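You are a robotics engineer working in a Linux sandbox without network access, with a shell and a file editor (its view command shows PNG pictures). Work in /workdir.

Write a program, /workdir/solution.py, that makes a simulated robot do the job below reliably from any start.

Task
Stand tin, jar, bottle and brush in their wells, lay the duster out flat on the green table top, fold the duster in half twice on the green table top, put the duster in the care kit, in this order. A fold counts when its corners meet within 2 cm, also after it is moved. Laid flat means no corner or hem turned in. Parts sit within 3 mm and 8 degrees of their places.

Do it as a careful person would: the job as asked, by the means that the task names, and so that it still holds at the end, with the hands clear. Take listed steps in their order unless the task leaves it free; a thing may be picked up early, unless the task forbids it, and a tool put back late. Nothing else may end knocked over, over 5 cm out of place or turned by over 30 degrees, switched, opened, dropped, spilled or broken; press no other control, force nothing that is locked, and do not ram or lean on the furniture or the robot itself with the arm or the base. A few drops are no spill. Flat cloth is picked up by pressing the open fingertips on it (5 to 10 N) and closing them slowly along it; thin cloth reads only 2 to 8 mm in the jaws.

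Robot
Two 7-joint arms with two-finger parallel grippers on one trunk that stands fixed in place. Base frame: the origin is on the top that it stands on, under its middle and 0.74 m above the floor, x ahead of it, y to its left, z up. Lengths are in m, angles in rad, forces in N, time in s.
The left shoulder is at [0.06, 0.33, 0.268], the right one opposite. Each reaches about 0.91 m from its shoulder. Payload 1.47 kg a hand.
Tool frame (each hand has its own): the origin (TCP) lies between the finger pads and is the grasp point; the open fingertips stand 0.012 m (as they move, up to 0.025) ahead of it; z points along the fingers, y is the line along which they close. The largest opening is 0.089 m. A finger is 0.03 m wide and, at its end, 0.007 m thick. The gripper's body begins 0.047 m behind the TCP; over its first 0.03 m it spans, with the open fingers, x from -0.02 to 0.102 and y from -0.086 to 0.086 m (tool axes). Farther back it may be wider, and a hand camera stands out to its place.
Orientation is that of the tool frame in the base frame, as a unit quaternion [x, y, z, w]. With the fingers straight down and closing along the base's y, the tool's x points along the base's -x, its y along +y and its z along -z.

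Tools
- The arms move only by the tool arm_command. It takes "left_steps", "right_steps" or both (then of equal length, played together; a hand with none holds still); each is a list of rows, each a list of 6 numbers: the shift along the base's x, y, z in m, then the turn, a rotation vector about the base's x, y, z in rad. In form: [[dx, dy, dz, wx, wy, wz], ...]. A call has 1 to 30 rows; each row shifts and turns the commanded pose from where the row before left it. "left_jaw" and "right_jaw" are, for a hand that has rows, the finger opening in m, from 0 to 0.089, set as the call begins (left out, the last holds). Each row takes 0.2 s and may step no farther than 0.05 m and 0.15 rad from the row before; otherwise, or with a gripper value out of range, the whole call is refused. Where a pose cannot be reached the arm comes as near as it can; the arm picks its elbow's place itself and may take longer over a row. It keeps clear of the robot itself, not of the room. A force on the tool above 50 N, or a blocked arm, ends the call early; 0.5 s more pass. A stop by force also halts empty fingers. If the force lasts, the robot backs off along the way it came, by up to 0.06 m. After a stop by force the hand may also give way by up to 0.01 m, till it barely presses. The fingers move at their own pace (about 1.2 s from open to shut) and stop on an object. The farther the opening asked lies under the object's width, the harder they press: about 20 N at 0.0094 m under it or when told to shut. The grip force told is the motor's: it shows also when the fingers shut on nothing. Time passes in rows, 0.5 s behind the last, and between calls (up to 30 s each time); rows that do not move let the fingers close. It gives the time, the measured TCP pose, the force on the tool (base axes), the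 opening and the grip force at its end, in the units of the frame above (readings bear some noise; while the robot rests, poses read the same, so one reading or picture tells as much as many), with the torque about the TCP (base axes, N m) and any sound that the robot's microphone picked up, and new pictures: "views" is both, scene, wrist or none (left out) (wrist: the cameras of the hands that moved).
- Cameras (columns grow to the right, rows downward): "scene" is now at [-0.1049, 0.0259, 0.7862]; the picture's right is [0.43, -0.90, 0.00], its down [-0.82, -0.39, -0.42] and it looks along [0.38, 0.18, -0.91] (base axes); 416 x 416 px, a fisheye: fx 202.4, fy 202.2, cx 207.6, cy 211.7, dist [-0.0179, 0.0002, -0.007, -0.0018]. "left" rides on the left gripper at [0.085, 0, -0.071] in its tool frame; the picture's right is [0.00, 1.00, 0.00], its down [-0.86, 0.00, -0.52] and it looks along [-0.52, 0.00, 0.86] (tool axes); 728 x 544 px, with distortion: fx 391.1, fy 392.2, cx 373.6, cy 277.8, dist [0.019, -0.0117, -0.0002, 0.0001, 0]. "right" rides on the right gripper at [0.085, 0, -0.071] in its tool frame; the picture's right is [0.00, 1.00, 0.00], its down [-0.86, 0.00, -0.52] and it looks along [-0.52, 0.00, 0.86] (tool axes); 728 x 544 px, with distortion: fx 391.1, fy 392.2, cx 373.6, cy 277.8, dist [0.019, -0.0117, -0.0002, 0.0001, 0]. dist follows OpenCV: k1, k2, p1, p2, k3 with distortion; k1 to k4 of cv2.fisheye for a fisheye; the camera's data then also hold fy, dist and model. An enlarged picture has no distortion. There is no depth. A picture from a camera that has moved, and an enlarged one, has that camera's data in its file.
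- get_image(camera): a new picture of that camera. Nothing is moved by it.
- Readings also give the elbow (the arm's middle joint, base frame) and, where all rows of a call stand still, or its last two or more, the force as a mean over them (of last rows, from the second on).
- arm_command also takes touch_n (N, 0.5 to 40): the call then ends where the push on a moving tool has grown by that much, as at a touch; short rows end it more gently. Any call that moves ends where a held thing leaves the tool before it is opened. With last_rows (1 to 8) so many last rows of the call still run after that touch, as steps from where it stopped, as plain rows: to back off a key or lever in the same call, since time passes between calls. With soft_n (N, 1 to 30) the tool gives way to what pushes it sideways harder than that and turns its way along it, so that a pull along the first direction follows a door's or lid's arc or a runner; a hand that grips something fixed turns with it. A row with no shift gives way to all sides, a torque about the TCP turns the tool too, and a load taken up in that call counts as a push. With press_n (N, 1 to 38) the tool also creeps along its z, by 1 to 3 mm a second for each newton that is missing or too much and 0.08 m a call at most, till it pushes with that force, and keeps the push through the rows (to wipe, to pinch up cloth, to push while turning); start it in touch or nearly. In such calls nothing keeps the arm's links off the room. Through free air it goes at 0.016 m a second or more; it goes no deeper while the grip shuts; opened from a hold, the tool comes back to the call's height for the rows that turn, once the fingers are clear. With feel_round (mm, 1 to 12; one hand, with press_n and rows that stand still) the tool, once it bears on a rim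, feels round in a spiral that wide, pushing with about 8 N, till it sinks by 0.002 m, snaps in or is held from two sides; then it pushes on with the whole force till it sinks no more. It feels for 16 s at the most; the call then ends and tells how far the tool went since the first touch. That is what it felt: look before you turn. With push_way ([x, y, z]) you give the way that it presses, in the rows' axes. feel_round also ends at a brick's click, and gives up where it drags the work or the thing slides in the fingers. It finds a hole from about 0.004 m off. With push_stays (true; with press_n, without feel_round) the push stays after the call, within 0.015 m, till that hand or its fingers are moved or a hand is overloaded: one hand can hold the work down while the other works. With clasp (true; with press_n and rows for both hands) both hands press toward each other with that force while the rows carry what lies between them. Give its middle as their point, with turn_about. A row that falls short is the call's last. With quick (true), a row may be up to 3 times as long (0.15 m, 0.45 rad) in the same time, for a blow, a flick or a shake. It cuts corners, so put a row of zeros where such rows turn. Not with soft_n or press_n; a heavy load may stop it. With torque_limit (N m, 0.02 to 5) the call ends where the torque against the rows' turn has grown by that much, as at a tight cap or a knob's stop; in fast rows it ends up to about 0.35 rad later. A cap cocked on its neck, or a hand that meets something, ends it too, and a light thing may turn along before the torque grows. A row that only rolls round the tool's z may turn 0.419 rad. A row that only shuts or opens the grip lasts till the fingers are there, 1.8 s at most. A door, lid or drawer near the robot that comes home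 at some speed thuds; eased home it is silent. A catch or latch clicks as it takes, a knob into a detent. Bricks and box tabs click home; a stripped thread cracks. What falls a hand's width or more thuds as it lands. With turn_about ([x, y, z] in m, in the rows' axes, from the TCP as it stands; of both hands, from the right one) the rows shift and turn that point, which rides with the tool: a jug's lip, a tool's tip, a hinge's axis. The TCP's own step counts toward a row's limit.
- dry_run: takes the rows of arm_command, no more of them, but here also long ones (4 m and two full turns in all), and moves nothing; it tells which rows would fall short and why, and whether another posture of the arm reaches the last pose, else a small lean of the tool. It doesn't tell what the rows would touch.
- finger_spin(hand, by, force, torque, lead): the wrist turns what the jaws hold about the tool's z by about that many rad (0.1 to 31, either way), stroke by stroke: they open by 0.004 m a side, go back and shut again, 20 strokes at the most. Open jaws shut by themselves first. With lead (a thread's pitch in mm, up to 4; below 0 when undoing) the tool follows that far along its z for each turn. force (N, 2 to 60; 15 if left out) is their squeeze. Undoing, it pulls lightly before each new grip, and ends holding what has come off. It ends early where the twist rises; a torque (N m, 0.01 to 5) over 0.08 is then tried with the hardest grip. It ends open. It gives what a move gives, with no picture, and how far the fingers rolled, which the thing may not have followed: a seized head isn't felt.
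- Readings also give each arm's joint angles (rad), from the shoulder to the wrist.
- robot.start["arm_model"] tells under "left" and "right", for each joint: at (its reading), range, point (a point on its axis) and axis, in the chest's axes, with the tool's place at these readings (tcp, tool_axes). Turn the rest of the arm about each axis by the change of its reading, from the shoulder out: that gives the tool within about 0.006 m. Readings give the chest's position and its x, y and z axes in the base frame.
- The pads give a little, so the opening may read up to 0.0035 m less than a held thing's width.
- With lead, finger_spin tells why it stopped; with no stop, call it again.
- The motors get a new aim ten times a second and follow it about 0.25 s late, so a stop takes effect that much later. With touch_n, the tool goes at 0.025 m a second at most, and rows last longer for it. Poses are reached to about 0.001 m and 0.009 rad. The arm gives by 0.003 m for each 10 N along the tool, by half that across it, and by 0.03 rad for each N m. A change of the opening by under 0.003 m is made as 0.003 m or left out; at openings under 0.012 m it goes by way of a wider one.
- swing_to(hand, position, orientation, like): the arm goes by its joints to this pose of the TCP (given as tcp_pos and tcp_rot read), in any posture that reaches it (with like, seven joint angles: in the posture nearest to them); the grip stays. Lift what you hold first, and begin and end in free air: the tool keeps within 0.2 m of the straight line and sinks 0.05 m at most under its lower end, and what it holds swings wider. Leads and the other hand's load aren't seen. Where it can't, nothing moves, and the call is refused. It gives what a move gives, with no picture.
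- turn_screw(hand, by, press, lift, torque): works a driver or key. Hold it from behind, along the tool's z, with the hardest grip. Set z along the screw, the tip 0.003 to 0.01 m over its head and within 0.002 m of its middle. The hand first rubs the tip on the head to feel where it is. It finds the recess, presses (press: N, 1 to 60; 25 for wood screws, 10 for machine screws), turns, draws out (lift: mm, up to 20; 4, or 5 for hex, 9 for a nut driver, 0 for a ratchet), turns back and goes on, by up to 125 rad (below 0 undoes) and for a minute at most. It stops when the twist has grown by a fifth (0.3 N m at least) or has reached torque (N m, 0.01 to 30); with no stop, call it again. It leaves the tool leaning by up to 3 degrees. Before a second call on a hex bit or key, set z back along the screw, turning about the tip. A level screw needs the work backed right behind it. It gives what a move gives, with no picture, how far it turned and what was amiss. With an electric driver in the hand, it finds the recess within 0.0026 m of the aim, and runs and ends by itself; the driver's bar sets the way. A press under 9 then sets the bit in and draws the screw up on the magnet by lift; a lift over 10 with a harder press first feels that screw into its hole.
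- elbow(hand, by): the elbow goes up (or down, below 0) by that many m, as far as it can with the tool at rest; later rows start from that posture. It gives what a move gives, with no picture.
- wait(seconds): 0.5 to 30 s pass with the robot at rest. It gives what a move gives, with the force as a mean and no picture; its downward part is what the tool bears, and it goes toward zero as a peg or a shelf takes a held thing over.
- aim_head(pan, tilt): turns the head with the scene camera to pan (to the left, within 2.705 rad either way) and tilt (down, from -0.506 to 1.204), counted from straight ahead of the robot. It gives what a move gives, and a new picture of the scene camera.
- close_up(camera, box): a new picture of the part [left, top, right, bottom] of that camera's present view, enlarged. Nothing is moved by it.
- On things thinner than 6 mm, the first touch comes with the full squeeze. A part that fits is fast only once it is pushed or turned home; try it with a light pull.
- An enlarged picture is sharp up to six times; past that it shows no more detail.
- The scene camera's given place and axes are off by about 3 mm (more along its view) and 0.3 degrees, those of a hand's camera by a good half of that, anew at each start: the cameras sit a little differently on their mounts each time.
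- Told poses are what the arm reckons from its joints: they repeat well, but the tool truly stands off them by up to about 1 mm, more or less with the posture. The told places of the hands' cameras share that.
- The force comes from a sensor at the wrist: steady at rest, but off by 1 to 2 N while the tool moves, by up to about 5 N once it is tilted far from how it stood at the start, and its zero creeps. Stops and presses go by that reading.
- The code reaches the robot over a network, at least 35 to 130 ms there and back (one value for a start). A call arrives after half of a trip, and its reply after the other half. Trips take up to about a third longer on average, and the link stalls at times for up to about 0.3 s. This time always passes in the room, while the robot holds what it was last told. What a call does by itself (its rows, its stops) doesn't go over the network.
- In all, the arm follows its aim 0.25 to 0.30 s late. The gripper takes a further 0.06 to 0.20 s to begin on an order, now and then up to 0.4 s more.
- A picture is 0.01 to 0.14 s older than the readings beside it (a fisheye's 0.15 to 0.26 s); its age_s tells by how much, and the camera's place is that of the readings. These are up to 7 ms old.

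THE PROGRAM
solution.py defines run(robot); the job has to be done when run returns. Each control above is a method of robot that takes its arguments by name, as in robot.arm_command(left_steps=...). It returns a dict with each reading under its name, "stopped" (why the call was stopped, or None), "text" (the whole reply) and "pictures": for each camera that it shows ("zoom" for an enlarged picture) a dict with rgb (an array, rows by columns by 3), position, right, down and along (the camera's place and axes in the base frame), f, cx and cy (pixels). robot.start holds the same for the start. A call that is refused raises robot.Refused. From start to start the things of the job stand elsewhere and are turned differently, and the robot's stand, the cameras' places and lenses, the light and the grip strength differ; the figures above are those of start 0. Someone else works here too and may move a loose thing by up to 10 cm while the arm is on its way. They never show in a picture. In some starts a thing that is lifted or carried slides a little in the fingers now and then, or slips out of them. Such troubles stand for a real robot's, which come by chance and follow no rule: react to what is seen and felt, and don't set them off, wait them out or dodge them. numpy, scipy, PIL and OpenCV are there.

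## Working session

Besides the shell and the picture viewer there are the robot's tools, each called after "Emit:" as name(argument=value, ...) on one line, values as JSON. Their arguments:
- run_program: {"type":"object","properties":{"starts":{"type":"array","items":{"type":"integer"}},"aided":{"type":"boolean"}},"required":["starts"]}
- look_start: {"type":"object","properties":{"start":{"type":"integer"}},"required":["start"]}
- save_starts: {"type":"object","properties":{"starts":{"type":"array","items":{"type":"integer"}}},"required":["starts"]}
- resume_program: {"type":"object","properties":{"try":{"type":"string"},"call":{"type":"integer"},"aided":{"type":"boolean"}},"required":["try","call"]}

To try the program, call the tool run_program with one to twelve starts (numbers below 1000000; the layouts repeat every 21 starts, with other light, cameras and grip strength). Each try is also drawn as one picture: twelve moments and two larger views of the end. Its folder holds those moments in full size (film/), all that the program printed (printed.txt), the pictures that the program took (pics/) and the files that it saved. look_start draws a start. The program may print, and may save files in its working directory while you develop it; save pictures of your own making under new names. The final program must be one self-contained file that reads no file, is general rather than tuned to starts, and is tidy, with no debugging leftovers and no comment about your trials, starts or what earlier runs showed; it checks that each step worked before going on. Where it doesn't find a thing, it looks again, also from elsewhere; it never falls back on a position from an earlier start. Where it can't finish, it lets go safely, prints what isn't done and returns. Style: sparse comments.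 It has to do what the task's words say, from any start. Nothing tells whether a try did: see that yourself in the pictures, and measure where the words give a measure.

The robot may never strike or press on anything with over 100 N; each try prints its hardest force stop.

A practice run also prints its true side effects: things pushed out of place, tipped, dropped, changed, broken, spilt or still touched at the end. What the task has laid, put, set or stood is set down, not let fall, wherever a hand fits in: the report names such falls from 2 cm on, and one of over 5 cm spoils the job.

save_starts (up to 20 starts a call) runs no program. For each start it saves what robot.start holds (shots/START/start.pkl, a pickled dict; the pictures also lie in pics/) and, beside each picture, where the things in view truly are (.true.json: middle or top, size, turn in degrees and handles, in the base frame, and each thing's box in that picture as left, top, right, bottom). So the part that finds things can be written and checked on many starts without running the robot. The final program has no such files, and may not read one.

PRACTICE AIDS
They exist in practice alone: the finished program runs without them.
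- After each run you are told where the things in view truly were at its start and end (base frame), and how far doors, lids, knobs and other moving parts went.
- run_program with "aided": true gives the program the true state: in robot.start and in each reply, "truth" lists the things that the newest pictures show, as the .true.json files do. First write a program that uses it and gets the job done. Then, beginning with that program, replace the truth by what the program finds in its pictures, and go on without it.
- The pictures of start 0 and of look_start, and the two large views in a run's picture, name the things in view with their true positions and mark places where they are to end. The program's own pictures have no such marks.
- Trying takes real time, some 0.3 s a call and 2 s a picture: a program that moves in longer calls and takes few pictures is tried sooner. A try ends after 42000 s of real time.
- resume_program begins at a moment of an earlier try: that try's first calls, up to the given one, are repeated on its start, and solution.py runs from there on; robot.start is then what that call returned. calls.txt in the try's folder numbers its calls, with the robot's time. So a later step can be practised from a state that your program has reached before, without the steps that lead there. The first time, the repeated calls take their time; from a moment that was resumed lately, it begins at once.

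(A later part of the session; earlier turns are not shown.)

```bash
cd /workdir; cat src/65_outline.py src/70_hands.py
```

```text
# ---------------------------------------------------------------- the duster's outline

SIDE, CELL = 0.289, 0.0015


class Corner:
    """A convex bend of the outline. Its quality tells how much it looks like one of the cloth's own corners."""

    def __init__(self, rim, index):
        def legs(near, far):
            steps = np.arange(int(near / CELL), int(far / CELL))
            return [rim[(index + sign * steps) % len(rim)] for sign in (1, -1)]

        self.index, self.point = index, rim[index]
        near, far = ([unit(leg.mean(0) - self.point) for leg in legs(*span)] for span in ((0.008, 0.02), (0.03, 0.055)))
        self.angle, tip = (np.arccos(np.clip(a @ b, -1, 1)) for a, b in (far, near))
        self.inward = unit(perp(far[0] - far[1]))
        bent = max(abs(cross2(a, b)) for a, b in zip(near, far))
        square = np.interp(np.degrees(self.angle), [25, 60, 80, 98, 125, 160], [0.55, 0.6, 1.0, 1.0, 0.35, 0.1])
        self.quality = square * np.interp(tip - self.angle, [0.15, 0.7], [1.0, 0.7]) * np.interp(bent, [0.15, 0.5], [1.0, 0.8])


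class Outline:
    def __init__(self, grid, mask):
        self.grid, self.mask, self.points = grid, mask, grid[mask]
        self.area, self.centre = mask.sum() * CELL ** 2, grid[mask].mean(0)
        self.share, self.depth = self.area / SIDE ** 2, ndimage.distance_transform_edt(mask) * CELL
        rim = max(cv2.findContours(mask.astype(np.uint8), cv2.RETR_EXTERNAL, cv2.CHAIN_APPROX_NONE)[0], key=len)[:, 0]
        rim = ndimage.gaussian_filter1d(grid[rim[:, 1], rim[:, 0]], 0.8, axis=0, mode="wrap")
        rim = rim if cross2(rim, np.roll(rim, -1, 0)).sum() > 0 else rim[::-1]
        run = np.r_[0, np.linalg.norm(np.diff(rim, axis=0), axis=1).cumsum()]
        self.rim = rim = np.stack([np.interp(np.arange(0, run[-1], CELL), run, v) for v in rim.T], -1)
        bend = sum(np.arctan2(cross2(a, b), (a * b).sum(1))
                   for a, b in ((rim - np.roll(rim, k, 0), np.roll(rim, -k, 0) - rim) for k in (6, 20))) / 2
        peaks = np.flatnonzero((bend == ndimage.maximum_filter1d(bend, 41, mode="wrap")) & (bend > 0.4))
        self.corners = [Corner(rim, index) for index in peaks]

    def inside(self, points):
        """How deep in the outline the points lie."""
        where = (np.asarray(points) - self.grid[0, 0]) / CELL
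        return ndimage.map_coordinates(self.depth, np.moveaxis(np.atleast_2d(where), -1, 0), order=1)

    def waviness(self, a, b):
        """How far the rim between two corners strays from a straight line."""
        rim, count = np.roll(self.rim, -a.index, 0), (b.index - a.index) % len(self.rim)
        return min(np.abs(cross2(part - a.point, unit(b.point - a.point))).max() for part in (rim[:count + 1], rim[count:]))

    def chord(self, a, b):
        """The ends of the outline's chord on the line through two points."""
        points = a + np.arange(-0.2, 0.5, 0.001)[:, None] * unit(b - a)
        inside = self.inside(points) > CELL / 2
        return points[inside][[0, -1]] if inside.any() else np.array([a, a])

    def quad(self):
        """The four points of the rim that reach farthest toward the corners of its box, counterclockwise."""
        yaw = np.radians(cv2.minAreaRect(self.rim.astype(np.float32))[2])
        return np.array([self.rim[(self.rim @ heading(yaw + (k + 0.5) * np.pi / 2)).argmax()] for k in range(4)])

    def size(self):
        """The sides of its box, the shorter first."""
        return np.sort(cv2.minAreaRect(self.rim.astype(np.float32))[1])

    def frame(self):
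        """The points where the hems, drawn on straight, would meet."""
        quad, found = self.quad(), []
        for k, point in enumerate(quad):
            normals, offsets = [], []
            for step in (1, -1):
                along, way = unit(quad[(k + step) % 4] - point), self.rim - point
                hem = self.rim[(np.abs(way @ along - 0.075) < 0.045) & (np.abs(way @ perp(along)) < 0.03)]
                normals.append(np.linalg.svd(hem - hem.mean(0), full_matrices=False)[2][1] if len(hem) > 20 else perp(along))
                offsets.append(normals[-1] @ (hem.mean(0) if len(hem) > 20 else point))
            found.append(np.linalg.lstsq(normals, offsets, rcond=None)[0])
        return np.array(found)

    def shortfalls(self):
        """How far the rim stays behind each of those points."""
        frame = self.frame()
        outs = unit(frame - self.centre)
        return (frame * outs).sum(1) - (self.rim @ outs.T).max(0)

    def gaps(self):
        """The middle of a square of the cloth's size round it, the ways that its sides face and the bare area along each."""
        middle, _, degrees = cv2.minAreaRect(self.rim.astype(np.float32))
        yaws, points = wrap(np.radians(degrees) + np.arange(4) * np.pi / 2), plan_grid([SIDE / 2 - 0.024, 0], [0.022, SIDE / 2 - 0.002], CELL)
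        bare = [(self.inside(placed(points, np.r_[middle, yaw]).reshape(-1, 2)) < CELL / 2).sum() * CELL ** 2 for yaw in yaws]
        return np.array(middle), yaws, np.array(bare)

    def widths(self):
        """From hem to hem, at several places along each pair of hems."""
        a, b, c, d = self.frame()
        return np.array([[norm(np.diff(self.chord(p + t * (q - p), s + t * (r - s)), axis=0)) for t in np.linspace(0.1, 0.9, 8)]
                         for p, q, r, s in ((a, b, c, d), (b, c, d, a))])


def sides_of(quad):
    return np.linalg.norm(np.roll(quad, -1, 0) - quad, axis=1)


def cloth_in(view, points, kit):
    """How far the points show cloth, with the pale sheen on its folds, and how far they are in sight."""
    (orange, seen), warm = view.sample("orange", points), view.sample("warm", points)[0]
    sheen = ndimage.binary_dilation(orange > 0.5, iterations=3) & ~box(KIT_HALF)(local(points, kit))
    return np.where(sheen, warm, orange), seen


def outline_in(views, grid, kit):
    """The cloth's outline from these views, or None, and the points of it that border on what is not in sight."""
    hits, seen = np.zeros((2,) + grid.shape[:2], np.float32)
    for view in views:
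        more, shown = cloth_in(view, at(grid, 0.003 + TRAY_FLOOR * box(KIT_HALF)(local(grid, kit))), kit)
        hits, seen = np.where((shown > 0.99) & (seen <= 0.99), more, hits), np.maximum(seen, shown)
    labels, count = ndimage.label(ndimage.binary_opening(hits > 0.5, iterations=1))
    if not count:
        return None, []
    mask = ndimage.binary_fill_holes(labels == 1 + np.bincount(labels.ravel())[1:].argmax())
    if mask.sum() * CELL ** 2 < 0.002:
        return None, []
    return Outline(grid, mask), grid[ndimage.binary_dilation(mask, iterations=3) & ~mask & (seen < 0.99)]


def view_from_above(rig, spot, height):
    """A picture with the spot in the gap between the fingers."""
    for hand, yaw in itertools.product(HANDS, (0.0, -0.4, 0.4, -0.8)):
        R = down(yaw, 0.42)
        p = at(spot, height) - R @ LENS
        if rig.park(other(hand)) and rig.travel(hand, p, R, 0.089):
            return rig.look(hand)
    return rig.outlook("left", *PARKED["left"])


def overlook(rig, height=0.46):
    """The duster's whole outline as it lies now."""
    x0, x1, y0, y1 = rig.table + [0, 0.08, 0, 0]
    y0 = min(y0, rig.kit[1] - 0.2)
    grid = plan_grid([(x0 + x1) / 2, (y0 + y1) / 2], [(x1 - x0) / 2, (y1 - y0) / 2], CELL)
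    spot = rig.cloth.mean(0) if len(rig.cloth) else np.array([0.35, 0.15])
    views, outline = [], None
    for elsewhere in ([0.35, 0.15], [0.35, -0.15], [0.25, 0.25], [0.45, 0.0]):
        views.append(view_from_above(rig, np.clip(spot, [0.3, -0.32], [0.5, 0.25]), height))
        rig.extend_table(views[-1])
        rig.find_edge(views[-1])
        rig.fit_kit(views[-1])
        outline, cut = outline_in(views, grid, rig.kit)
        if outline and len(cut) < 20:
            break
        spot, height = (np.array(elsewhere), 0.46) if outline is None else ((cut.mean(0) + outline.centre) / 2, height)
    if outline is None or len(cut) > 150:
        raise Retry("the duster is not in sight")
    rig.cloth = outline.points[::40]
    return outline


def measure(rig, height):
    """The outline as seen from straight above its middle."""
    before, outline = rig.cloth.mean(0) if len(rig.cloth) else np.zeros(2), overlook(rig, height)
    return outline if norm(outline.centre - before) < 0.025 else overlook(rig, height)


def check_unmoved(rig, hand, outline):
    """From a waiting hand's camera, see that no bare table shows inside the outline."""
    covered = outline.points[outline.depth[outline.mask] > 0.007]
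    if (rig.look(hand).sample("table", at(covered, 0.0))[0] > 0.5).sum() * CELL ** 2 > 0.0003:
        raise Retry("the duster has moved")


# ---------------------------------------------------------------- handling cloth

NOBODY = np.zeros((0, 4))


def tip_pose(point, R, opening=0.0):
    """The tool pose with the fingertips over a point and their lowest corner at its height."""
    return point + 0.015 * abs(R[2, 0]) * UP - tip_length(opening) * R[:, 2], R


def follows(rig, hand, q, poses, jaw):
    """Whether one arm can go down with open fingers to the third of these poses, and on with shut ones."""
    postures = rig.trace(hand, q, line(*poses[:3]), jaw, NOBODY) and rig.trace(hand, q, line(*poses), 0.01, NOBODY)
    if not postures or hand == "right":
        return bool(postures)
    # Near the upright, or with the forearm folded onto the shoulder, the left arm swings its elbow out to the wall.
    _, shoulder, twist, elbow = np.array(postures).T[:4]
    shoulder = np.abs(shoulder) + 5 * rig.leeway
    bend = np.minimum(2.84 + 0.4 * np.clip(shoulder - 0.3, 0, 0.3) + 5 * rig.leeway, 2.755 + 0.7 * np.maximum(1.45 - twist, 0))
    return bool((shoulder > 0.25).all() and (elbow < bend).all())


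class Errand:
    """One hand's poses for a move on the cloth: over it, just above it, and on with shut fingers."""

    def __init__(self, rig, hand, poses, jaw, paired=False):
        aside = [0, -0.12 * (paired and hand == "right"), 0]
        self.rig, self.hand, self.jaw = rig, hand, jaw
        self.poses = [(at(poses[0][0] + aside, 0.17), poses[0][1])] + poses

    def suits(self, q):
        return follows(self.rig, self.hand, q, self.poses, self.jaw)

    def postures(self):
        found = self.rig.postures(self.hand, *self.poses[0], self.jaw, NOBODY)
        return list(itertools.islice(filter(self.suits, found), 3))


def stops_of(errands):
    return [dict(zip((errand.hand for errand in errands), poses)) for poses in zip(*(errand.poses for errand in errands))]


def agree(rig, errands, postures):
    stops, jaw = stops_of(errands), max(errand.jaw for errand in errands)
    return all(rig.trace_both(together(*part), postures, opening, strict=True)
               for part, opening in ((stops[:3], jaw), (stops, 0.01)))


def rehearse(rig, errands):
    """Postures from which the hands can play their errands together, or None."""
    if not all(errand.postures for errand in errands):
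        return None
    if len(errands) == 1:
        rig.park(other(errands[0].hand))
    choices = itertools.product(*([(errand.hand, q) for q in errand.postures] for errand in errands))
    return next((choice for choice in map(dict, choices) if agree(rig, errands, choice)), None)


def get_ready(rig, errands):
    """Bring the empty hands over the cloth, in postures that suit their errands."""
    postures = rehearse(rig, errands)
    if postures is None:
        return False
    if len(errands) == 2:
        rig.park("right")
    for errand, leeway in zip(errands, (0.0, 0.004)):
        def suits(q):
            return errand.suits(q) and rig.eased(leeway, agree, rig, errands, postures | {errand.hand: q})

        if not rig.travel(errand.hand, *errand.poses[0], errand.jaw, suits):
            return False
        postures[errand.hand] = rig.joints(errand.hand)
    play(rig, stops_of(errands)[1], jaws={errand.hand: errand.jaw for errand in errands})
    return True


def can_play(rig, *stops):
    return rig.trace_both(together({hand: rig.aims[hand] for hand in stops[0]}, *stops), give=0.01) is not None


def play(rig, *stops, step=0.04, jaws=None, **options):
    if not can_play(rig, *stops):
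        raise Retry("the arms cannot make that move")
    paths = together({hand: rig.aims[hand] for hand in stops[0]}, *stops, step=step)
    reply = rig.glide(paths, jaws, **options)
    if not reply["stopped"] and any(norm(rig.pose(hand)[0] - path[-1][0]) > 0.02 for hand, path in paths.items()):
        raise Retry("an arm fell short")
    return reply


def convey(rig, *stops, step=0.03):
    """Play these stops; where one hand loses the cloth, the other takes it on."""
    for _ in range(3):
        if not play(rig, *stops, step=step)["stopped"]:
            return
        if not any(holding(rig, hand) for hand in stops[0]):
            break
        nearest = np.argmin([sum(norm(p - rig.aims[hand][0]) for hand, (p, _) in stop.items()) for stop in stops])
        stops = stops[min(nearest + 1, len(stops) - 1):]
    raise Retry("the duster slipped from the fingers")


def press(rig, hands, force, **options):
    """Lower the fingers from just above the cloth till they press on it."""
    for _ in range(8):
        before = [rig.pose(hand)[0][2] for hand in hands]
        rig.call("arm_command", **{hand + "_steps": [STILL] * 5 for hand in hands}, press_n=force, push_way=[0, 0, -1], **options)
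        if all(z - rig.pose(hand)[0][2] < 0.001 for hand, z in zip(hands, before)):
            return


def descend(rig, stop):
    paths = together({hand: rig.aims[hand] for hand in stop}, stop, step=0.01)
    if rig.glide(paths, touch_n=6)["stopped"] and max(tips(rig, hand)[2] for hand in stop) > 0.024:
        raise Retry("something is under the fingers")


def pinch(rig, hands, force):
    """Gather cloth between the pressing fingers. Only a last close from a narrow gap brings the full squeeze."""
    press(rig, hands, force)
    gaps = {hand: 0.005 for hand in hands}
    for _ in range(3):
        rig.set_jaws(gaps, 5, press_n=force, push_way=[0, 0, -1])
        rig.set_jaws({hand: 0.0 for hand in gaps}, 4, press_n=force, push_way=[0, 0, -1])
        gaps = {hand: max(0.005, rig.opening(hand) + 0.0035) for hand in gaps if rig.state[hand + "_finger_force"] < 12}
        if not gaps:
            return


def take_up(rig, errands, force, tries=3):
    """Go down and pinch; fingers that come up empty try again from a wider gap."""
    for attempt in range(tries):
        stop, jaws = stops_of(errands)[2], {errand.hand: min(errand.jaw + 0.012 * attempt, 0.089) for errand in errands}
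        if attempt:
            rig.glide({hand: [(p + 0.008 * UP, R)] for hand, (p, R) in stop.items()})
            rig.set_jaws(jaws)
        descend(rig, stop)
        pinch(rig, list(stop), force + 1.5 * attempt)
        jammed = [hand for hand in stop if rig.opening(hand) > 0.006]
        if jammed:
            rig.glide({hand: [(rig.aims[hand][0] + z * UP, rig.aims[hand][1]) for z in (0.006, 0.012, 0.012, 0.004)] for hand in jammed})
            weak = [hand for hand in jammed if holding(rig, hand) and rig.state[hand + "_finger_force"] < 12]
            if weak:
                pinch(rig, weak, 3)
        errands = [errand for errand in errands if not holding(rig, errand.hand)]
        if not errands:
            return
    raise Retry("the duster is not between the fingers")


def unpinch(rig, ways, width, force, pull=None):
    """Undo a pinch: press, and part the fingers while each hand follows its way by half of that. A pull takes up slack."""
    press(rig, list(ways), force)
    for jaw in np.linspace(0, width, 1 + round(width / 0.012))[1:]:
        rows = {hand + "_steps": [STILL, [*(jaw - rig.opening(hand)) / 2 * way, 0, 0, 0, 0], STILL] for hand, way in ways.items()}
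        rig.call("arm_command", **rows, **{hand + "_jaw": float(jaw) for hand in ways}, press_n=force, push_way=[0, 0, -1])
    if pull is not None:
        rows = {hand + "_steps": [[*(pull + 0.008 * way) / 5, 0, 0, 0, 0]] * 5 for hand, way in ways.items()}
        rig.call("arm_command", **rows, press_n=4, push_way=[0, 0, -1])
    rig.glide({hand: line(rig.aims[hand], (rig.aims[hand][0] + 0.085 * UP, rig.aims[hand][1]), least=6) for hand in ways})


def slide(rig, *stops, force=5):
    """Press open fingers on the cloth and push it over the table by way of these (x, y, yaw). False if no hand can."""
    for hand, quarter in itertools.product(HANDS, (0, 2, 1, 3)):
        places = np.array(stops) + [0, 0, quarter * np.pi / 2]
        pitch = np.mean([pitch_for(rig, hand, at(place, 0.0), place[2]) for place in places])
        heights = [(places[0], 0.06)] + [(place, 0.016) for place in places] + [(places[-1], 0.07)]
        poses = [tip_pose(at(place, z), down(place[2], pitch), 0.08) for place, z in heights]
        if get_ready(rig, [Errand(rig, hand, poses, 0.08)]):
            descend(rig, {hand: poses[1]})
            press(rig, [hand], force)
            for p, R in poses[2:-1]:
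                path = line(rig.aims[hand], (at(p, rig.aims[hand][0][2]), R), step=0.012, turn=0.07, least=3)
                rig.glide({hand: path}, press_n=force, push_way=[0, 0, -1])
            rig.shift(hand, 0.06 * UP, step=0.015)
            return True
    return False


def tilt_for(rig, hand, point):
    """How far the fingers should lean away from the shoulder, for the arm to reach this point and leave the other room."""
    tilt = np.interp(rig.arms[hand].reach(point) + 0.3 * max(point[2] - 0.12, 0), [0.17, 0.36, 0.58, 0.85], [-0.65, 0, 0, 0.6])
    return max(tilt, np.interp(point[1] - point[0], [-0.26, -0.19], [0, 0.24])) if hand == "right" and point[1] > 0 else tilt


def pitch_for(rig, hand, point, yaw):
    """As much of that lean as keeps both fingertips at one height."""
    along = np.cos(yaw - rig.arms[hand].bearing(point))
    return np.clip(tilt_for(rig, hand, point) * along / (0.85 * along ** 2 + 0.15), -0.55, 0.55)


def level(rig, hand, point, yaw, opening=0.0):
    return tip_pose(point, down(yaw, pitch_for(rig, hand, point, yaw)), opening)


def leaning(rig, hand, point, yaw):
    axis = -perp(heading(rig.arms[hand].bearing(point)))
    return tip_pose(point, turned(at(tilt_for(rig, hand, point) * axis, 0.0)) @ down(yaw))


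def tips(rig, hand):
    p, R = rig.aims[hand]
    return p + tip_length(0.0) * R[:, 2]


def tighten(rig, safe, most):
    """Draw the hands apart to a span that the cloth surely has, then on till it pulls; gives the span."""
    way = unit(at(tips(rig, "left") - tips(rig, "right"), 0.0))

    def span():
        return norm(tips(rig, "left") - tips(rig, "right"))

    def pull_at(goal):
        stop = {hand: (rig.aims[hand][0] + sign * (goal - span()) / 2 * way, rig.aims[hand][1]) for hand, sign in zip(HANDS, (1, -1))}
        play(rig, stop)
        return (rig.force("right") - rig.force("left")) @ way / 2

    if safe < most - 0.01:
        slack = pull_at(safe - 0.01)
        for goal in np.arange(safe, most, 0.007):
            if pull_at(goal) > slack + 0.9:
                return goal - 0.008
    return most


def holding(rig, hand):
    return 0.0004 < rig.opening(hand) < 0.02


def firm(rig, hand):
    """Whether the fingers squeeze a whole ridge."""
    return 0.0012 < rig.opening(hand) < 0.006 and rig.state[hand + "_finger_force"] > 12


def release(rig):
    """Lower what the fingers may hold, open them and lift them clear."""
    def go(hand, by):
        path = line(rig.aims[hand], (rig.aims[hand][0] + by, rig.aims[hand][1]), step=0.02)
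        while path and not rig.trace(hand, rig.joints(hand), path, 0.01):
            path.pop()
        with contextlib.suppress(Retry):
            if path:
                rig.glide({hand: path})

    shut = [hand for hand in HANDS if rig.opening(hand) < 0.025]
    for hand in (hand for hand in shut if holding(rig, hand)):
        go(hand, np.minimum([rig.table[1] - 0.1, 1, 1] - tips(rig, hand), 0) * (tips(rig, hand)[2] > 0.06))
    for hand in shut:
        height, slant = tips(rig, hand)[2], abs(rig.aims[hand][1][2, 1])
        if height > 0.06 and holding(rig, hand) or slant > 0.1 and height < 0.03:
            go(hand, (0.04 - height) * UP)
    if shut:
        rig.set_jaws({hand: 0.04 for hand in shut})
    for hand in HANDS:
        if tips(rig, hand)[2] < 0.09:
            go(hand, (0.1 - tips(rig, hand)[2]) * UP)
        with contextlib.suppress(Retry):
            rig.get_clear(hand)
```

```bash
cd /workdir; cat src/80_flatten.py src/85_fold.py
```

```text
# ---------------------------------------------------------------- laying the duster flat

SIGN = {"left": 1, "right": -1}
SPAN, HANG = 0.214, 0.25


def lane(rig):
    """The middle of the free strip of table beside the kit."""
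    edge = placed(KIT_HALF * np.array([[1, 1], [1, -1], [-1, 1], [-1, -1]]), rig.kit)[:, 1].max()
    return max(edge + SIDE / 2 + 0.025, 0.12)


class Grip:
    """A pinch in the midst of the cloth; the ridge that it raises runs along out."""

    force, low, clear, jaw = 9, 0.016, 0.36, 0.06

    def __init__(self, point, yaw):
        self.point, self.yaw, self.out = point, yaw, heading(yaw)

    def approach(self, rig, hand):
        return [level(rig, hand, at(self.point, z), self.yaw, opening)
                for z, opening in ((0.06, self.jaw), (self.low, self.jaw), (0.035, 0.0))]


class Hold(Grip):
    """A pinch across a corner. Its ridge keeps the tip from drooping, so that it does not land tucked under."""

    force, low, clear, jaw = 8, 0.008, 0.2, 0.046

    def __init__(self, corner, flip):
        depth = np.interp(np.degrees(corner.angle), [50, 90, 140], [0.048, 0.041, 0.03])
        super().__init__(corner.point + depth * corner.inward, angle_of(-corner.inward) + flip * np.pi)
        self.out = -corner.inward


def holds_at(corner):
    return [Hold(corner, flip) for flip in (0, 1)]


class Lay:
    """The way of two hands that hang the cloth from a corner each and draw it onto the table, the same face up.
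    Toward the robot it is drawn in over the table's far edge, which turns out what is tucked under."""

    def __init__(self, rig, corners, margin):
        across = corners["left"].point - corners["right"].point
        self.rig, self.width = rig, norm(across)
        self.centre, self.turn = corners["right"].point + across / 2, wrap(np.pi / 2 - angle_of(across))
        self.way = np.sign(sum(corner.inward for corner in corners.values()) @ perp(across))
        self.hang, self.end = (HANG, rig.table[1] - margin) if self.way > 0 else (rig.table[1] - 0.06, rig.table[1] - 0.265)

    def out(self, hand):
        return unit([self.way, SIGN[hand]])

    def pose(self, hand, hold, share, centre, z, span):
        change = self.turn + wrap(angle_of(self.out(hand)) - angle_of(hold.out) - self.turn)
        point = centre + SIGN[hand] * span / 2 * heading(np.pi / 2 - (1 - share) * self.turn)
        return (leaning if z > 0.05 else level)(self.rig, hand, at(point, z), hold.yaw + share * change)

    def lift(self, hand, hold):
        hang, span = np.array([self.hang, lane(self.rig)]), np.clip(self.width - 0.095, 0.1, 0.2)
        return [self.pose(hand, hold, share, self.centre + (hang - self.centre) * share ** 2, z, span)
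                for share, z in ((0.1, 0.17), (0.55, 0.27), (1, 0.3))]

    def draw(self, hand, hold, span, wipe):
        edge = self.rig.table[1]
        path = ((edge + 0.015, 0.29), (edge + 0.015, 0.14), (edge - 0.1, 0.045)) if wipe else ((self.hang, 0.26),)
        return [self.pose(hand, hold, 1, np.array([x, lane(self.rig)]), z, span)
                for x, z in path + ((self.end + 0.012 * self.way, 0.03), (self.end, 0.008))]

    def errand(self, hand, hold):
        poses = hold.approach(self.rig, hand) + self.lift(hand, hold) + self.draw(hand, hold, SPAN, self.way < 0)
        aside = at(0.024 * self.out(hand) + [0.02 * self.way, 0], 0.0)
        poses += [(poses[-1][0] + aside + z * UP, poses[-1][1]) for z in (0.0, 0.08)]
        return Errand(self.rig, hand, poses, hold.jaw, True)


def lays(rig, pair, margin):
    """The ways to lay the cloth from this pair of corners, the best first."""
    choices = [dict(zip(HANDS, pair[::order])) for order in (1, -1)]
    for lay, corners in sorted(((Lay(rig, corners, margin), corners) for corners in choices), key=lambda c: abs(c[0].turn) + 0.6 * c[0].way):
        if abs(lay.turn) < 2.3:
            options = [[(hold, lay.errand(hand, hold)) for hold in holds_at(corners[hand])] for hand in HANDS]
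            for (left, first), (right, second) in itertools.product(*options):
                yield lay, dict(zip(HANDS, (left, right))), [first, second]


def spread(rig, pair, crumpled):
    """Hang the cloth from two corners and draw it onto the table. False if the hands cannot get at them."""
    for lay, holds, errands in lays(rig, pair, 0.12 if crumpled else 0.085):
        if get_ready(rig, errands):
            break
    else:
        return False
    print('lay', lay.way, lay.way, round(lay.turn, 2), f'{np.degrees(lay.turn):.0f}')
    take_up(rig, errands, Hold.force)
    convey(rig, *stops_of(errands)[3:7])
    span = tighten(rig, norm(holds["left"].point - holds["right"].point) - 0.025, SPAN)
    wipe = lay.way < 0 and all(holding(rig, hand) for hand in HANDS) and any(firm(rig, hand) for hand in HANDS)
    print('span', round(span, 3), wipe, [(rig.opening(h), rig.state[h + '_finger_force']) for h in HANDS])
    convey(rig, *(dict(zip(HANDS, poses)) for poses in zip(*(lay.draw(hand, holds[hand], span, wipe) for hand in HANDS))))
    unpinch(rig, {hand: lay.out(hand) for hand in HANDS}, Hold.jaw + 0.002, 6, np.array([-0.02, 0.0]) if lay.way < 0 else np.zeros(2))
    return True


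def draw_out(rig, holds, ways):
    """Hang the cloth from one of these holds and draw it onto the table. False if no hand can get at any."""
    far, near = rig.table[1] - 0.1, rig.table[1] - 0.33
    for way, hand, hold in itertools.product(ways, HANDS[::-1], holds):
        start, end = (near - 0.03, far) if way > 0 else (far, near)
        yaw = hold.yaw + wrap(angle_of([way, 0]) - angle_of(hold.out))
        poses = hold.approach(rig, hand) + [leaning(rig, hand, at(hold.point, hold.clear), hold.yaw)]
        poses += [leaning(rig, hand, np.array([start, lane(rig), z]), yaw) for z in (0.42, 0.35)]
        poses += [level(rig, hand, np.array([end + t * way, lane(rig), z]), yaw)
                  for t, z in ((0.012, 0.03), (0, 0.008), (0.03, 0.008), (0.03, 0.09))]
        errands = [Errand(rig, hand, poses, hold.jaw)]
        if get_ready(rig, errands):
            take_up(rig, errands, hold.force)
            convey(rig, *stops_of(errands)[3:-2])
            unpinch(rig, {hand: np.array([way, 0.0])}, hold.jaw, 6)
            rig.cloth = np.array([[(far + near) / 2, lane(rig)]])
            return True
    return False


def fetch(rig, outline):
    """Take the cloth wherever the fingers fit, and draw it onto the free part of the table."""
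    points = outline.points[outline.depth[outline.mask] > 0.015]
    points = points[points[:, 0] < rig.table[1] - 0.05]
    picks = points[rig.chance.permutation(len(points))[:24]]
    return any(draw_out(rig, [Grip(point, rig.kit[2] + k * np.pi / 2) for k in range(4)], (1, -1)) for point in picks)


def promise(outline, a, b, held):
    """How likely two corners of the outline are neighbouring corners of the cloth, or lead to them."""
    fit = np.interp(norm(a.point - b.point), [0.13, 0.22, SIDE - 0.02, SIDE + 0.012, SIDE + 0.04], [0.0, 0.5, 1.0, 1.0, 0.0])
    again = sum(any(norm(corner.point - point) < 0.07 for point in held) for corner in (a, b))
    worth = (1.0, 0.9, 0.6 if outline.share > 0.9 else 0.2)[again]
    return a.quality * b.quality * worth * fit * np.interp(outline.waviness(a, b), [0.008, 0.03], [1.0, 0.7])


def home(rig):
    return np.array([rig.edge - 0.165, lane(rig) + 0.01, 0.0])


def square_up(rig, middle, yaw):
    """Slide the cloth till its side that faces yaw lies along the table's far edge, turning it clear of the kit."""
    if abs(yaw) < 0.1 and norm(middle - home(rig)[:2]) < 0.012:
        return True
    turning = [[max(rig.edge - 0.205, 0.378), lane(rig) + 0.04, yaw * share] for share in (1, 0.5, 0)] * bool(abs(yaw) > 0.4)
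    stops = [np.r_[middle, yaw], *turning, home(rig)]
    if not (slide(rig, *stops) or turning and all(slide(rig, *leg) for leg in (stops[:3], stops[2:]))):
        return False
    rig.cloth = home(rig)[None, :2]
    return True


def wipe_hem(rig, middle, yaw):
    """Slide a hem out over the table's far edge and back, which turns out what is tucked under it."""
    start = home(rig) - [0.03, 0, 0]
    return square_up(rig, middle, yaw) and slide(rig, start, start + [0.12, 0, 0], start - [0.01, 0, 0])


def bend_back(rig, outline):
    """A corner that stands up springs back when pressed: pinch it and bend it over the other way."""
    shortfalls = outline.shortfalls()
    corner = outline.frame()[shortfalls.argmax()]
    out = unit(corner - outline.centre)
    hinge = corner - max(shortfalls.max(), 0.0205) * out
    way = ((0, 0.06, 0.044), (0, 0.007, 0.044), (-0.004, 0.02, 0), (-0.03, 0.05, 0), (-0.06, 0.052, 0), (-0.09, 0.035, 0),
           (-0.06, 0.052, 0), (-0.03, 0.05, 0), (0.002, 0.018, 0))
    for hand, yaw in itertools.product(HANDS, angle_of(out) + np.array([1, -1]) * np.pi / 2):
        R = down(yaw, pitch_for(rig, hand, at(hinge, 0.0), yaw))
        errands = [Errand(rig, hand, [tip_pose(at(hinge + t * out, z), R, opening) for t, z, opening in way], 0.044)]
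        if get_ready(rig, errands):
            descend(rig, stops_of(errands)[2])
            for jaw in (0.005, 0.0):
                rig.set_jaws({hand: jaw})
            if holding(rig, hand):
                convey(rig, *stops_of(errands)[3:], step=0.02)
            rig.set_jaws({hand: 0.04})
            rig.shift(hand, 0.06 * UP, step=0.02)
            return True
    return False


def suspect_hem(outline, wiped):
    """The way that a hem faces under which cloth may be tucked, or None. A corner is wiped with the hem that ends there on the right."""
    def fresh(yaw, spread):
        return (np.abs(wrap(yaw - wiped)) > spread).all()

    _, yaws, gaps = outline.gaps()
    hems = [(gap, yaw) for gap, yaw in zip(gaps, yaws) if fresh(yaw, 0.7) and gap > max(0.0008, 0.5 * gaps.max())]
    hems = hems if outline.widths().min() < 0.277 else []
    corners = [(shortfall, angle_of(point - outline.centre)) for shortfall, point in zip(outline.shortfalls(), outline.frame())]
    corners = [(shortfall, way) for shortfall, way in corners if shortfall > 0.0065 and fresh(way, 1.2)]
    if corners and not (hems and max(hems)[0] > 0.002):
        return yaws[np.abs(wrap(yaws - max(corners)[1] - np.pi / 4)).argmin()]
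    return max(hems)[1] if hems else None


def tidy(rig, outline, patience):
    """Turn out the hems and corners of a cloth that lies nearly flat; gives its outline and whether it is flat now."""
    wiped, bends = np.zeros(0), 0
    while outline.share > 0.86 and np.abs(outline.size() - SIDE + 0.006).max() < 0.032:
        yaw = suspect_hem(outline, wiped)
        if yaw is not None:
            if not wipe_hem(rig, outline.gaps()[0], yaw):
                break
            wiped = np.r_[wiped - yaw, 0.0]
        elif outline.shortfalls().max() > 0.0135:
            if bends > 1 or not bend_back(rig, outline):
                break
            bends += 1
        else:
            return outline, outline.share > 0.955 and outline.widths().min() > 0.275 - 0.002 * patience
        outline = measure(rig, 0.46)
    return outline, False


def lay_anew(rig, outline, held, one_handed):
    """Hang the cloth from its best corners and lay it down; gives the points where it was let go."""
    if box(KIT_HALF)(local(outline.points, rig.kit)).mean() > 0.3 and fetch(rig, outline):
        return []
    pairs = [(promise(outline, *pair, held) * rig.chance.uniform(0.85, 1.0), pair)
             for pair in itertools.combinations(outline.corners, 2)]
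    pairs = [pair for score, pair in sorted(pairs, key=lambda entry: -entry[0]) if score > 0]
    if pairs and outline.share > 0.75:
        outline, pairs = bring_near(rig, outline, pairs[0])
    if not one_handed and any(spread(rig, pair, outline.share < 0.6) for pair in pairs[:5]):
        return [tips(rig, hand)[:2] for hand in HANDS]
    corners = sorted(outline.corners, key=lambda corner: -corner.quality ** 2 * norm(corner.point - outline.centre)
                     * rig.chance.uniform(0.8, 1.0))
    if not any(draw_out(rig, holds_at(corner), (1, -1) if corner.inward[0] < 0 else (-1, 1)) for corner in corners):
        fetch(rig, outline)
    return []


def bring_near(rig, outline, pair):
    """Slide the cloth till these corners are on the robot's side; gives its outline and pairs, that pair first."""
    points = np.array([corner.point for corner in pair])
    away = perp(unit(points[0] - points[1]))
    away *= np.sign(away @ (outline.centre - points[0]))
    start = np.r_[points.mean(0) + 0.135 * away, angle_of(away)]
    if abs(start[2]) > 0.3 or norm(start[:2] - home(rig)[:2]) > 0.04:
        if outline.inside(start[:2]) > 0.04 and square_up(rig, start[:2], start[2]):
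            outline, points = overlook(rig), placed(local(points, start), home(rig))
    pairs = [pair for pair in itertools.combinations(outline.corners, 2) if promise(outline, *pair, []) > 0]
    return outline, sorted(pairs, key=lambda pair: cdist([corner.point for corner in pair], points).min(0).sum())


def flatten(rig, anew=False):
    """Gives the outline of the duster, laid flat; with anew it is laid afresh, however it lies."""
    best, stalls, held, near_misses = 0.0, 0, [], 0
    for _ in range(40):
        try:
            outline = overlook(rig)
            if not anew and outline.share > 0.86:
                outline, flat = tidy(rig, outline, min(near_misses, 4))
                if flat:
                    return outline
                near_misses, held = near_misses + (outline.share > 0.96), []
            best, stalls = (outline.share, 0) if outline.share > best + 0.05 else (best, stalls + 1)
            anew, held = False, lay_anew(rig, outline, held, outline.share < 0.28 or stalls > 3 and outline.share < 0.6)
            best *= bool(held)
        except Retry as trouble:
            print(trouble)
            release(rig)
    raise GiveUp("the duster is not laid flat")


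# ---------------------------------------------------------------- folding and packing

OVERHANG, SCOOP_JAW = 0.025, 0.078
# Ways of the lower fingertip, as (distance outward, height) and for the scoop also the opening.
SCOOP = ((0.042, 0.04, SCOOP_JAW), (0.042, -0.04, SCOOP_JAW), (0.005, -0.04, SCOOP_JAW), (0, -0.004, SCOOP_JAW),
         (0, -0.001, 0.045), (0, 0.002, 0.006))
LEAVE = ((0, 0), (0, 0), (0.008, 0.003), (0.016, 0.007), (0.024, 0.013), (0.031, 0.022), (0.033, 0.04), (0.033, 0.08))
# Leans of a folding hand at the start, on top and at the end; the flatter the hand, the less the cloth is strained.
LEANS = ((0.8, 1.1, 0.75), (0.8, 0.9, 0.75), (0.7, 0.8, 0.65), (0.65, 0.65, 0.6), (0.55, 0.55, 0.5), (0.55, 0.55, 0.4))


class Spoilt(Retry):
    """The duster has to be laid flat again."""


class Piece:
    """The duster, flat or folded, as a rectangle with a side that is to face away from the robot."""

    def __init__(self, rig, outline, yaw):
        self.rig, self.area, self.lengths = rig, outline.area, None
        self.note(outline, yaw)

    def note(self, outline, yaw):
        """Its left and right side are measured from their near ends, as the far ones may droop over the table's edge."""
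        frame = outline.frame()
        far_right, far_left, near_left, near_right = np.roll(frame, -(frame @ heading(yaw - np.pi / 4)).argmax(), 0)
        nears, sides = np.array([near_left, near_right]), np.array([far_left - near_left, far_right - near_right])
        if self.lengths is None:
            self.lengths = np.linalg.norm(sides, axis=1, keepdims=True)
        self.outline, self.ways = outline, unit(sides)
        self.middles, self.ends = nears + self.ways * self.lengths / 2, nears + self.ways * self.lengths
        self.yaw = angle_of(self.ways.sum(0))

    def look(self, yaw):
        outline = overlook(self.rig, 0.25 + self.lengths.max() / 2)
        if not 0.84 < outline.area / self.area < 1.1:
            raise Spoilt("the duster got rumpled")
        self.note(outline, yaw)

    def bring_to_edge(self, length, y, back):
        """Slide it till its far side juts out a little over the table's edge."""
        for _ in range(5):
            ends = self.middles + self.ways * length / 2
            yaw, jut = wrap(angle_of(ends[0] - ends[1]) - np.pi / 2), ends[:, 0] - self.rig.edge
            if abs(yaw) < 0.08 and np.abs(jut - OVERHANG).max() < 0.005 and abs(ends[:, 1].mean() - y) < 0.008:
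                return
            start, goal = np.r_[ends.mean(0), yaw], np.array([self.rig.edge + OVERHANG, y, -0.035 * yaw])
            if not slide(self.rig, *(np.r_[placed([-back, 0], place), place[2]] for place in (start, goal))):
                raise Spoilt("no hand can slide the duster")
            self.rig.cloth, self.yaw = placed([-length / 2, 0], goal)[None], 0.0
            self.look(0.0)
        raise Spoilt("the duster does not stay at the table's edge")


def scooping(hand, point, tilt, yaw, opening=0.0, roll=0.0, pitch=0.0):
    """Fingers that lean in from the hand's own side, with the tip of the lower one at a point."""
    sign = SIGN[hand]
    R = turned(yaw * UP) @ turned([0, pitch, 0]) @ turned([-sign * tilt, 0, 0]) @ down(np.pi * (sign > 0) - sign * roll)
    return point - tip_length(opening) * R[:, 2] + opening / 2 * np.sign(R[2, 1]) * R[:, 1], R


def leaving(p, R):
    """Poses that draw parting fingers out from under the cloth."""
    p, out = p + 0.01 * np.sign(R[2, 1]) * R[:, 1], unit(at(-R[:, 2], 0.0))
    return [(p + distance * out + z * UP, R) for distance, z in LEAVE]


def slip_out(rig, hands):
    rig.glide({hand: leaving(*rig.aims[hand]) for hand in hands}, {hand: 0.022 for hand in hands})


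class Scoop:
    """A hold that leaves no crease: one finger goes under a corner that juts out over the table's far edge."""

    def __init__(self, rig, hand, middle, way, tilt, bite=0.027, aside=0.0):
        self.rig, self.hand, self.way, self.tilt, self.bite = rig, hand, way, tilt, bite
        self.out, self.yaw = SIGN[hand] * perp(way), -0.08 * SIGN[hand]
        self.pivot = middle - bite * self.out
        self.reach = (rig.edge + 0.02 - self.pivot[0]) / way[0]
        self.point = self.pivot + self.reach * way
        self.poses = [scooping(hand, at(self.point + [0, SIGN[hand] * distance], z), tilt, self.yaw, opening)
                      for distance, z, opening in SCOOP]
        self.poses[0] = self.poses[0][0] + [0, SIGN[hand] * aside, 0], self.poses[0][1]

    def errand(self, poses):
        poses = [self.poses[0], self.poses[-1]] + poses + leaving(*poses[-1])[-3:]
        return Errand(self.rig, self.hand, poses, SCOOP_JAW, True)

    def folding(self, tilts, pitch, top, slack):
        """The errand that turns the corner over, onto the other end of its side. It comes in low, to leave no slack on top."""
        poses = []
        for t in np.linspace(0, 1, 13)[1:]:
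            rise = np.sin(np.pi * t)
            point = at(self.pivot + self.reach * np.cos(np.pi * t) * self.way - slack * rise * self.out,
                       0.006 + (top - 0.006) * t + 0.09 * rise ** (1 if t < 0.5 else 2.5))
            tilt = np.interp(t, [0, 0.4, 0.55, 0.8], np.array(tilts)[[0, 1, 1, 2]])
            yaw = self.yaw + 2 * t * (angle_of(self.way) - self.yaw)
            poses.append(scooping(self.hand, point, tilt, yaw, roll=np.pi * t, pitch=pitch * t))
        return self.errand(poses)

    def packing(self, here, there, way, tilt, top):
        """The errand that lets the packet hang from its far side and draws it into the tray, away from the robot or toward it."""
        def pose(place, x, z, roll, tilt):
            return scooping(self.hand, at(placed([x, y], place), z), tilt, self.yaw + place[2] - here[2], roll=roll)

        x, y = local(self.point, here)
        length = x + SIDE / 4
        poses = [pose(here, x - t * length, z, roll, self.tilt) for t, z, roll in ((0.1, 0.04, 0.3), (0.4, 0.12, 1.1), (0.5, 0.25, 1.57))]
        poses += [pose(here + t * (there - here), x - length / 2 + t * (length / 2 - x - way * (SIDE / 4 + 0.008)), 0.25, 1.57, tilt)
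                  for t in (0.33, 0.67, 1.0)]
        poses += [pose(there, way * (x - t * (length + 0.008)), top + rise * length, np.pi / 2 - way * turn, tilt)
                  for t, rise, turn in ((1, 0.95, 0.0), (0.75, 0.7, 0.2), (0.5, 0.45, 0.5), (0.3, 0.22, 0.9), (0.12, 0.05, 1.25), (0, 0, 1.35))]
        return self.errand(poses)

    def take(self):
        rig, hand = self.rig, self.hand
        stops = [{hand: pose} for pose in self.poses]
        if play(rig, *stops[1:3], step=0.02, touch_n=10)["stopped"]:
            rig.edges.append(rig.edge + 0.004)
            rig.move(hand, *self.poses[0])
            return False
        play(rig, stops[3], step=0.012)
        for stop, (_, _, jaw) in zip(stops[4:], SCOOP[4:]):
            play(rig, stop, step=0.008, jaws={hand: jaw})
        rig.set_jaws({hand: 0.0})
        return holding(rig, hand)


def take_across(rig, piece, plans):
    """Take the corners, play the errands and let go. False if the hands cannot get there."""
    errands = [errand for _, errand in plans]
    if not get_ready(rig, errands):
        return False
    check_unmoved(rig, errands[0].hand, piece.outline)
    if not all(scoop.take() for scoop, _ in plans[::-1]):
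        slip_out(rig, [errand.hand for errand in errands if rig.opening(errand.hand) < 0.02] or HANDS[1:])
        raise Retry("the duster's corner is not between the fingers")
    convey(rig, *stops_of(errands)[3:-3], step=0.02)
    slip_out(rig, [errand.hand for errand in errands])
    return True


def fold_plans(rig, middles, ways, first, leans=LEANS):
    """For each hand the flattest hold that it can fold with, and its errand; None if a hand has none."""
    plans, (top, slack, aside, bulge) = [], (0.013, 0.012, 0.0, 0.001) if first else (0.015, 0.004, 0.02, 0.003)
    for hand, middle, way in zip(HANDS, middles + bulge * ways, ways):
        scoops = ((Scoop(rig, hand, middle, way, tilts[0], aside=aside), tilts, pitch) for tilts in leans for pitch in (0.35, 0.5, 0.2))
        options = ((scoop, scoop.folding(tilts, pitch, top, slack)) for scoop, tilts, pitch in scoops)
        plans.append(next((plan for plan in options if plan[1].postures), None))
        if plans[-1] is None:
            return None
    return plans


def fold(rig, piece, side, first):
    """Fold the far end onto the near one, where on the table the arms have room for it."""
    middles = np.array([[rig.edge + OVERHANG - side / 2, sign * side / (2 if first else 4)] for sign in (1, -1)])
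    lanes = lane(rig) + (np.array([0.0, 0.008, -0.008, 0.016, 0.03]) if first else np.array([-0.02, 0.0, -0.04]))
    roomy = (y for y in lanes if all(fold_plans(rig, middles + [0, y + miss], np.eye(2)[[0, 0]], first) for miss in (-0.006, 0.006)))
    piece.bring_to_edge(side, next(roomy, lanes[0]), 0.06 if first else 0.1)
    for leeway, skipped in itertools.product((0.0, 0.005), (0, 3, 5)):
        plans = rig.eased(leeway, fold_plans, rig, piece.middles, piece.ways, first, LEANS[skipped:])
        if plans and rig.eased(leeway, take_across, rig, piece, plans):
            rig.cloth = (piece.middles - piece.ways * side / 4).mean(0)[None]
            return
    raise Retry("the hands cannot get at the duster's corners")


def pack(rig, piece, side):
    """Carry the folded duster by the side where its layers end, so that they stay together."""
    piece.bring_to_edge(side / 2, lane(rig) - 0.02, side / 4)
    here, there = np.r_[piece.middles.mean(0), piece.yaw], np.r_[placed(TRAY, rig.kit), wrap(4 * rig.kit[2]) / 4]
    scoops = [Scoop(rig, hand, middle, way, 0.8, aside=0.02) for hand, middle, way in zip(HANDS, piece.middles, piece.ways)]
    for leeway, (tilt, top), way in itertools.product((0.0, 0.005), ((0.58, 0.024), (0.5, 0.02), (0.4, 0.02)), (1, -1)):
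        if rig.eased(leeway, take_across, rig, piece, [(scoop, scoop.packing(here, there, way, tilt, top)) for scoop in scoops]):
            rig.cloth = there[None, :2]
            return
    raise Retry("the hands cannot take the duster to the kit")


def persist(rig, piece, step, *arguments):
    """Try a step again for as long as the duster keeps its shape."""
    for _ in range(3):
        try:
            return step(rig, piece, *arguments)
        except Spoilt:
            raise
        except Retry as trouble:
            print(trouble)
            release(rig)
            piece.look(piece.yaw)
    raise Spoilt("the step keeps failing")


def is_folded(outline, size, play):
    """Whether the outline is a full rectangle of this size; layers that miss each other make it larger."""
    excess = outline.size() - size
    return -0.014 < excess.min() and excess.max() < play and outline.area > 0.88 * np.prod(size)


def put_away(rig):
    """Lay the duster flat, fold it twice and pack it; after a poor fold, begin again."""
    for attempt in range(12):
        try:
            outline = flatten(rig, anew=attempt > 0)
            side, play = np.median(outline.widths()), 0.014 + 0.0005 * attempt
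            # A quarter turn to the left before each next step brings the open corners to the far right.
            for first, yaw, size in ((True, 0.0, [side / 2, side]), (False, -np.pi / 2, [side / 2, side / 2])):
                persist(rig, Piece(rig, outline, yaw), fold, side, first)
                outline = measure(rig, 0.25 + size[1] / 2)
                if not is_folded(outline, size, play):
                    raise Spoilt("the duster's corners do not meet")
            persist(rig, Piece(rig, outline, -np.pi / 2), pack, side)
            outline = measure(rig, 0.32)
            if is_folded(outline, size, play + 0.002) and box(TRAY_HALF + 0.002, TRAY)(local(outline.rim, rig.kit)).all():
                return
            print("the duster does not lie folded in the tray")
        except Retry as trouble:
            print(trouble)
            release(rig)
    raise GiveUp("the duster does not lie folded in the kit")
```

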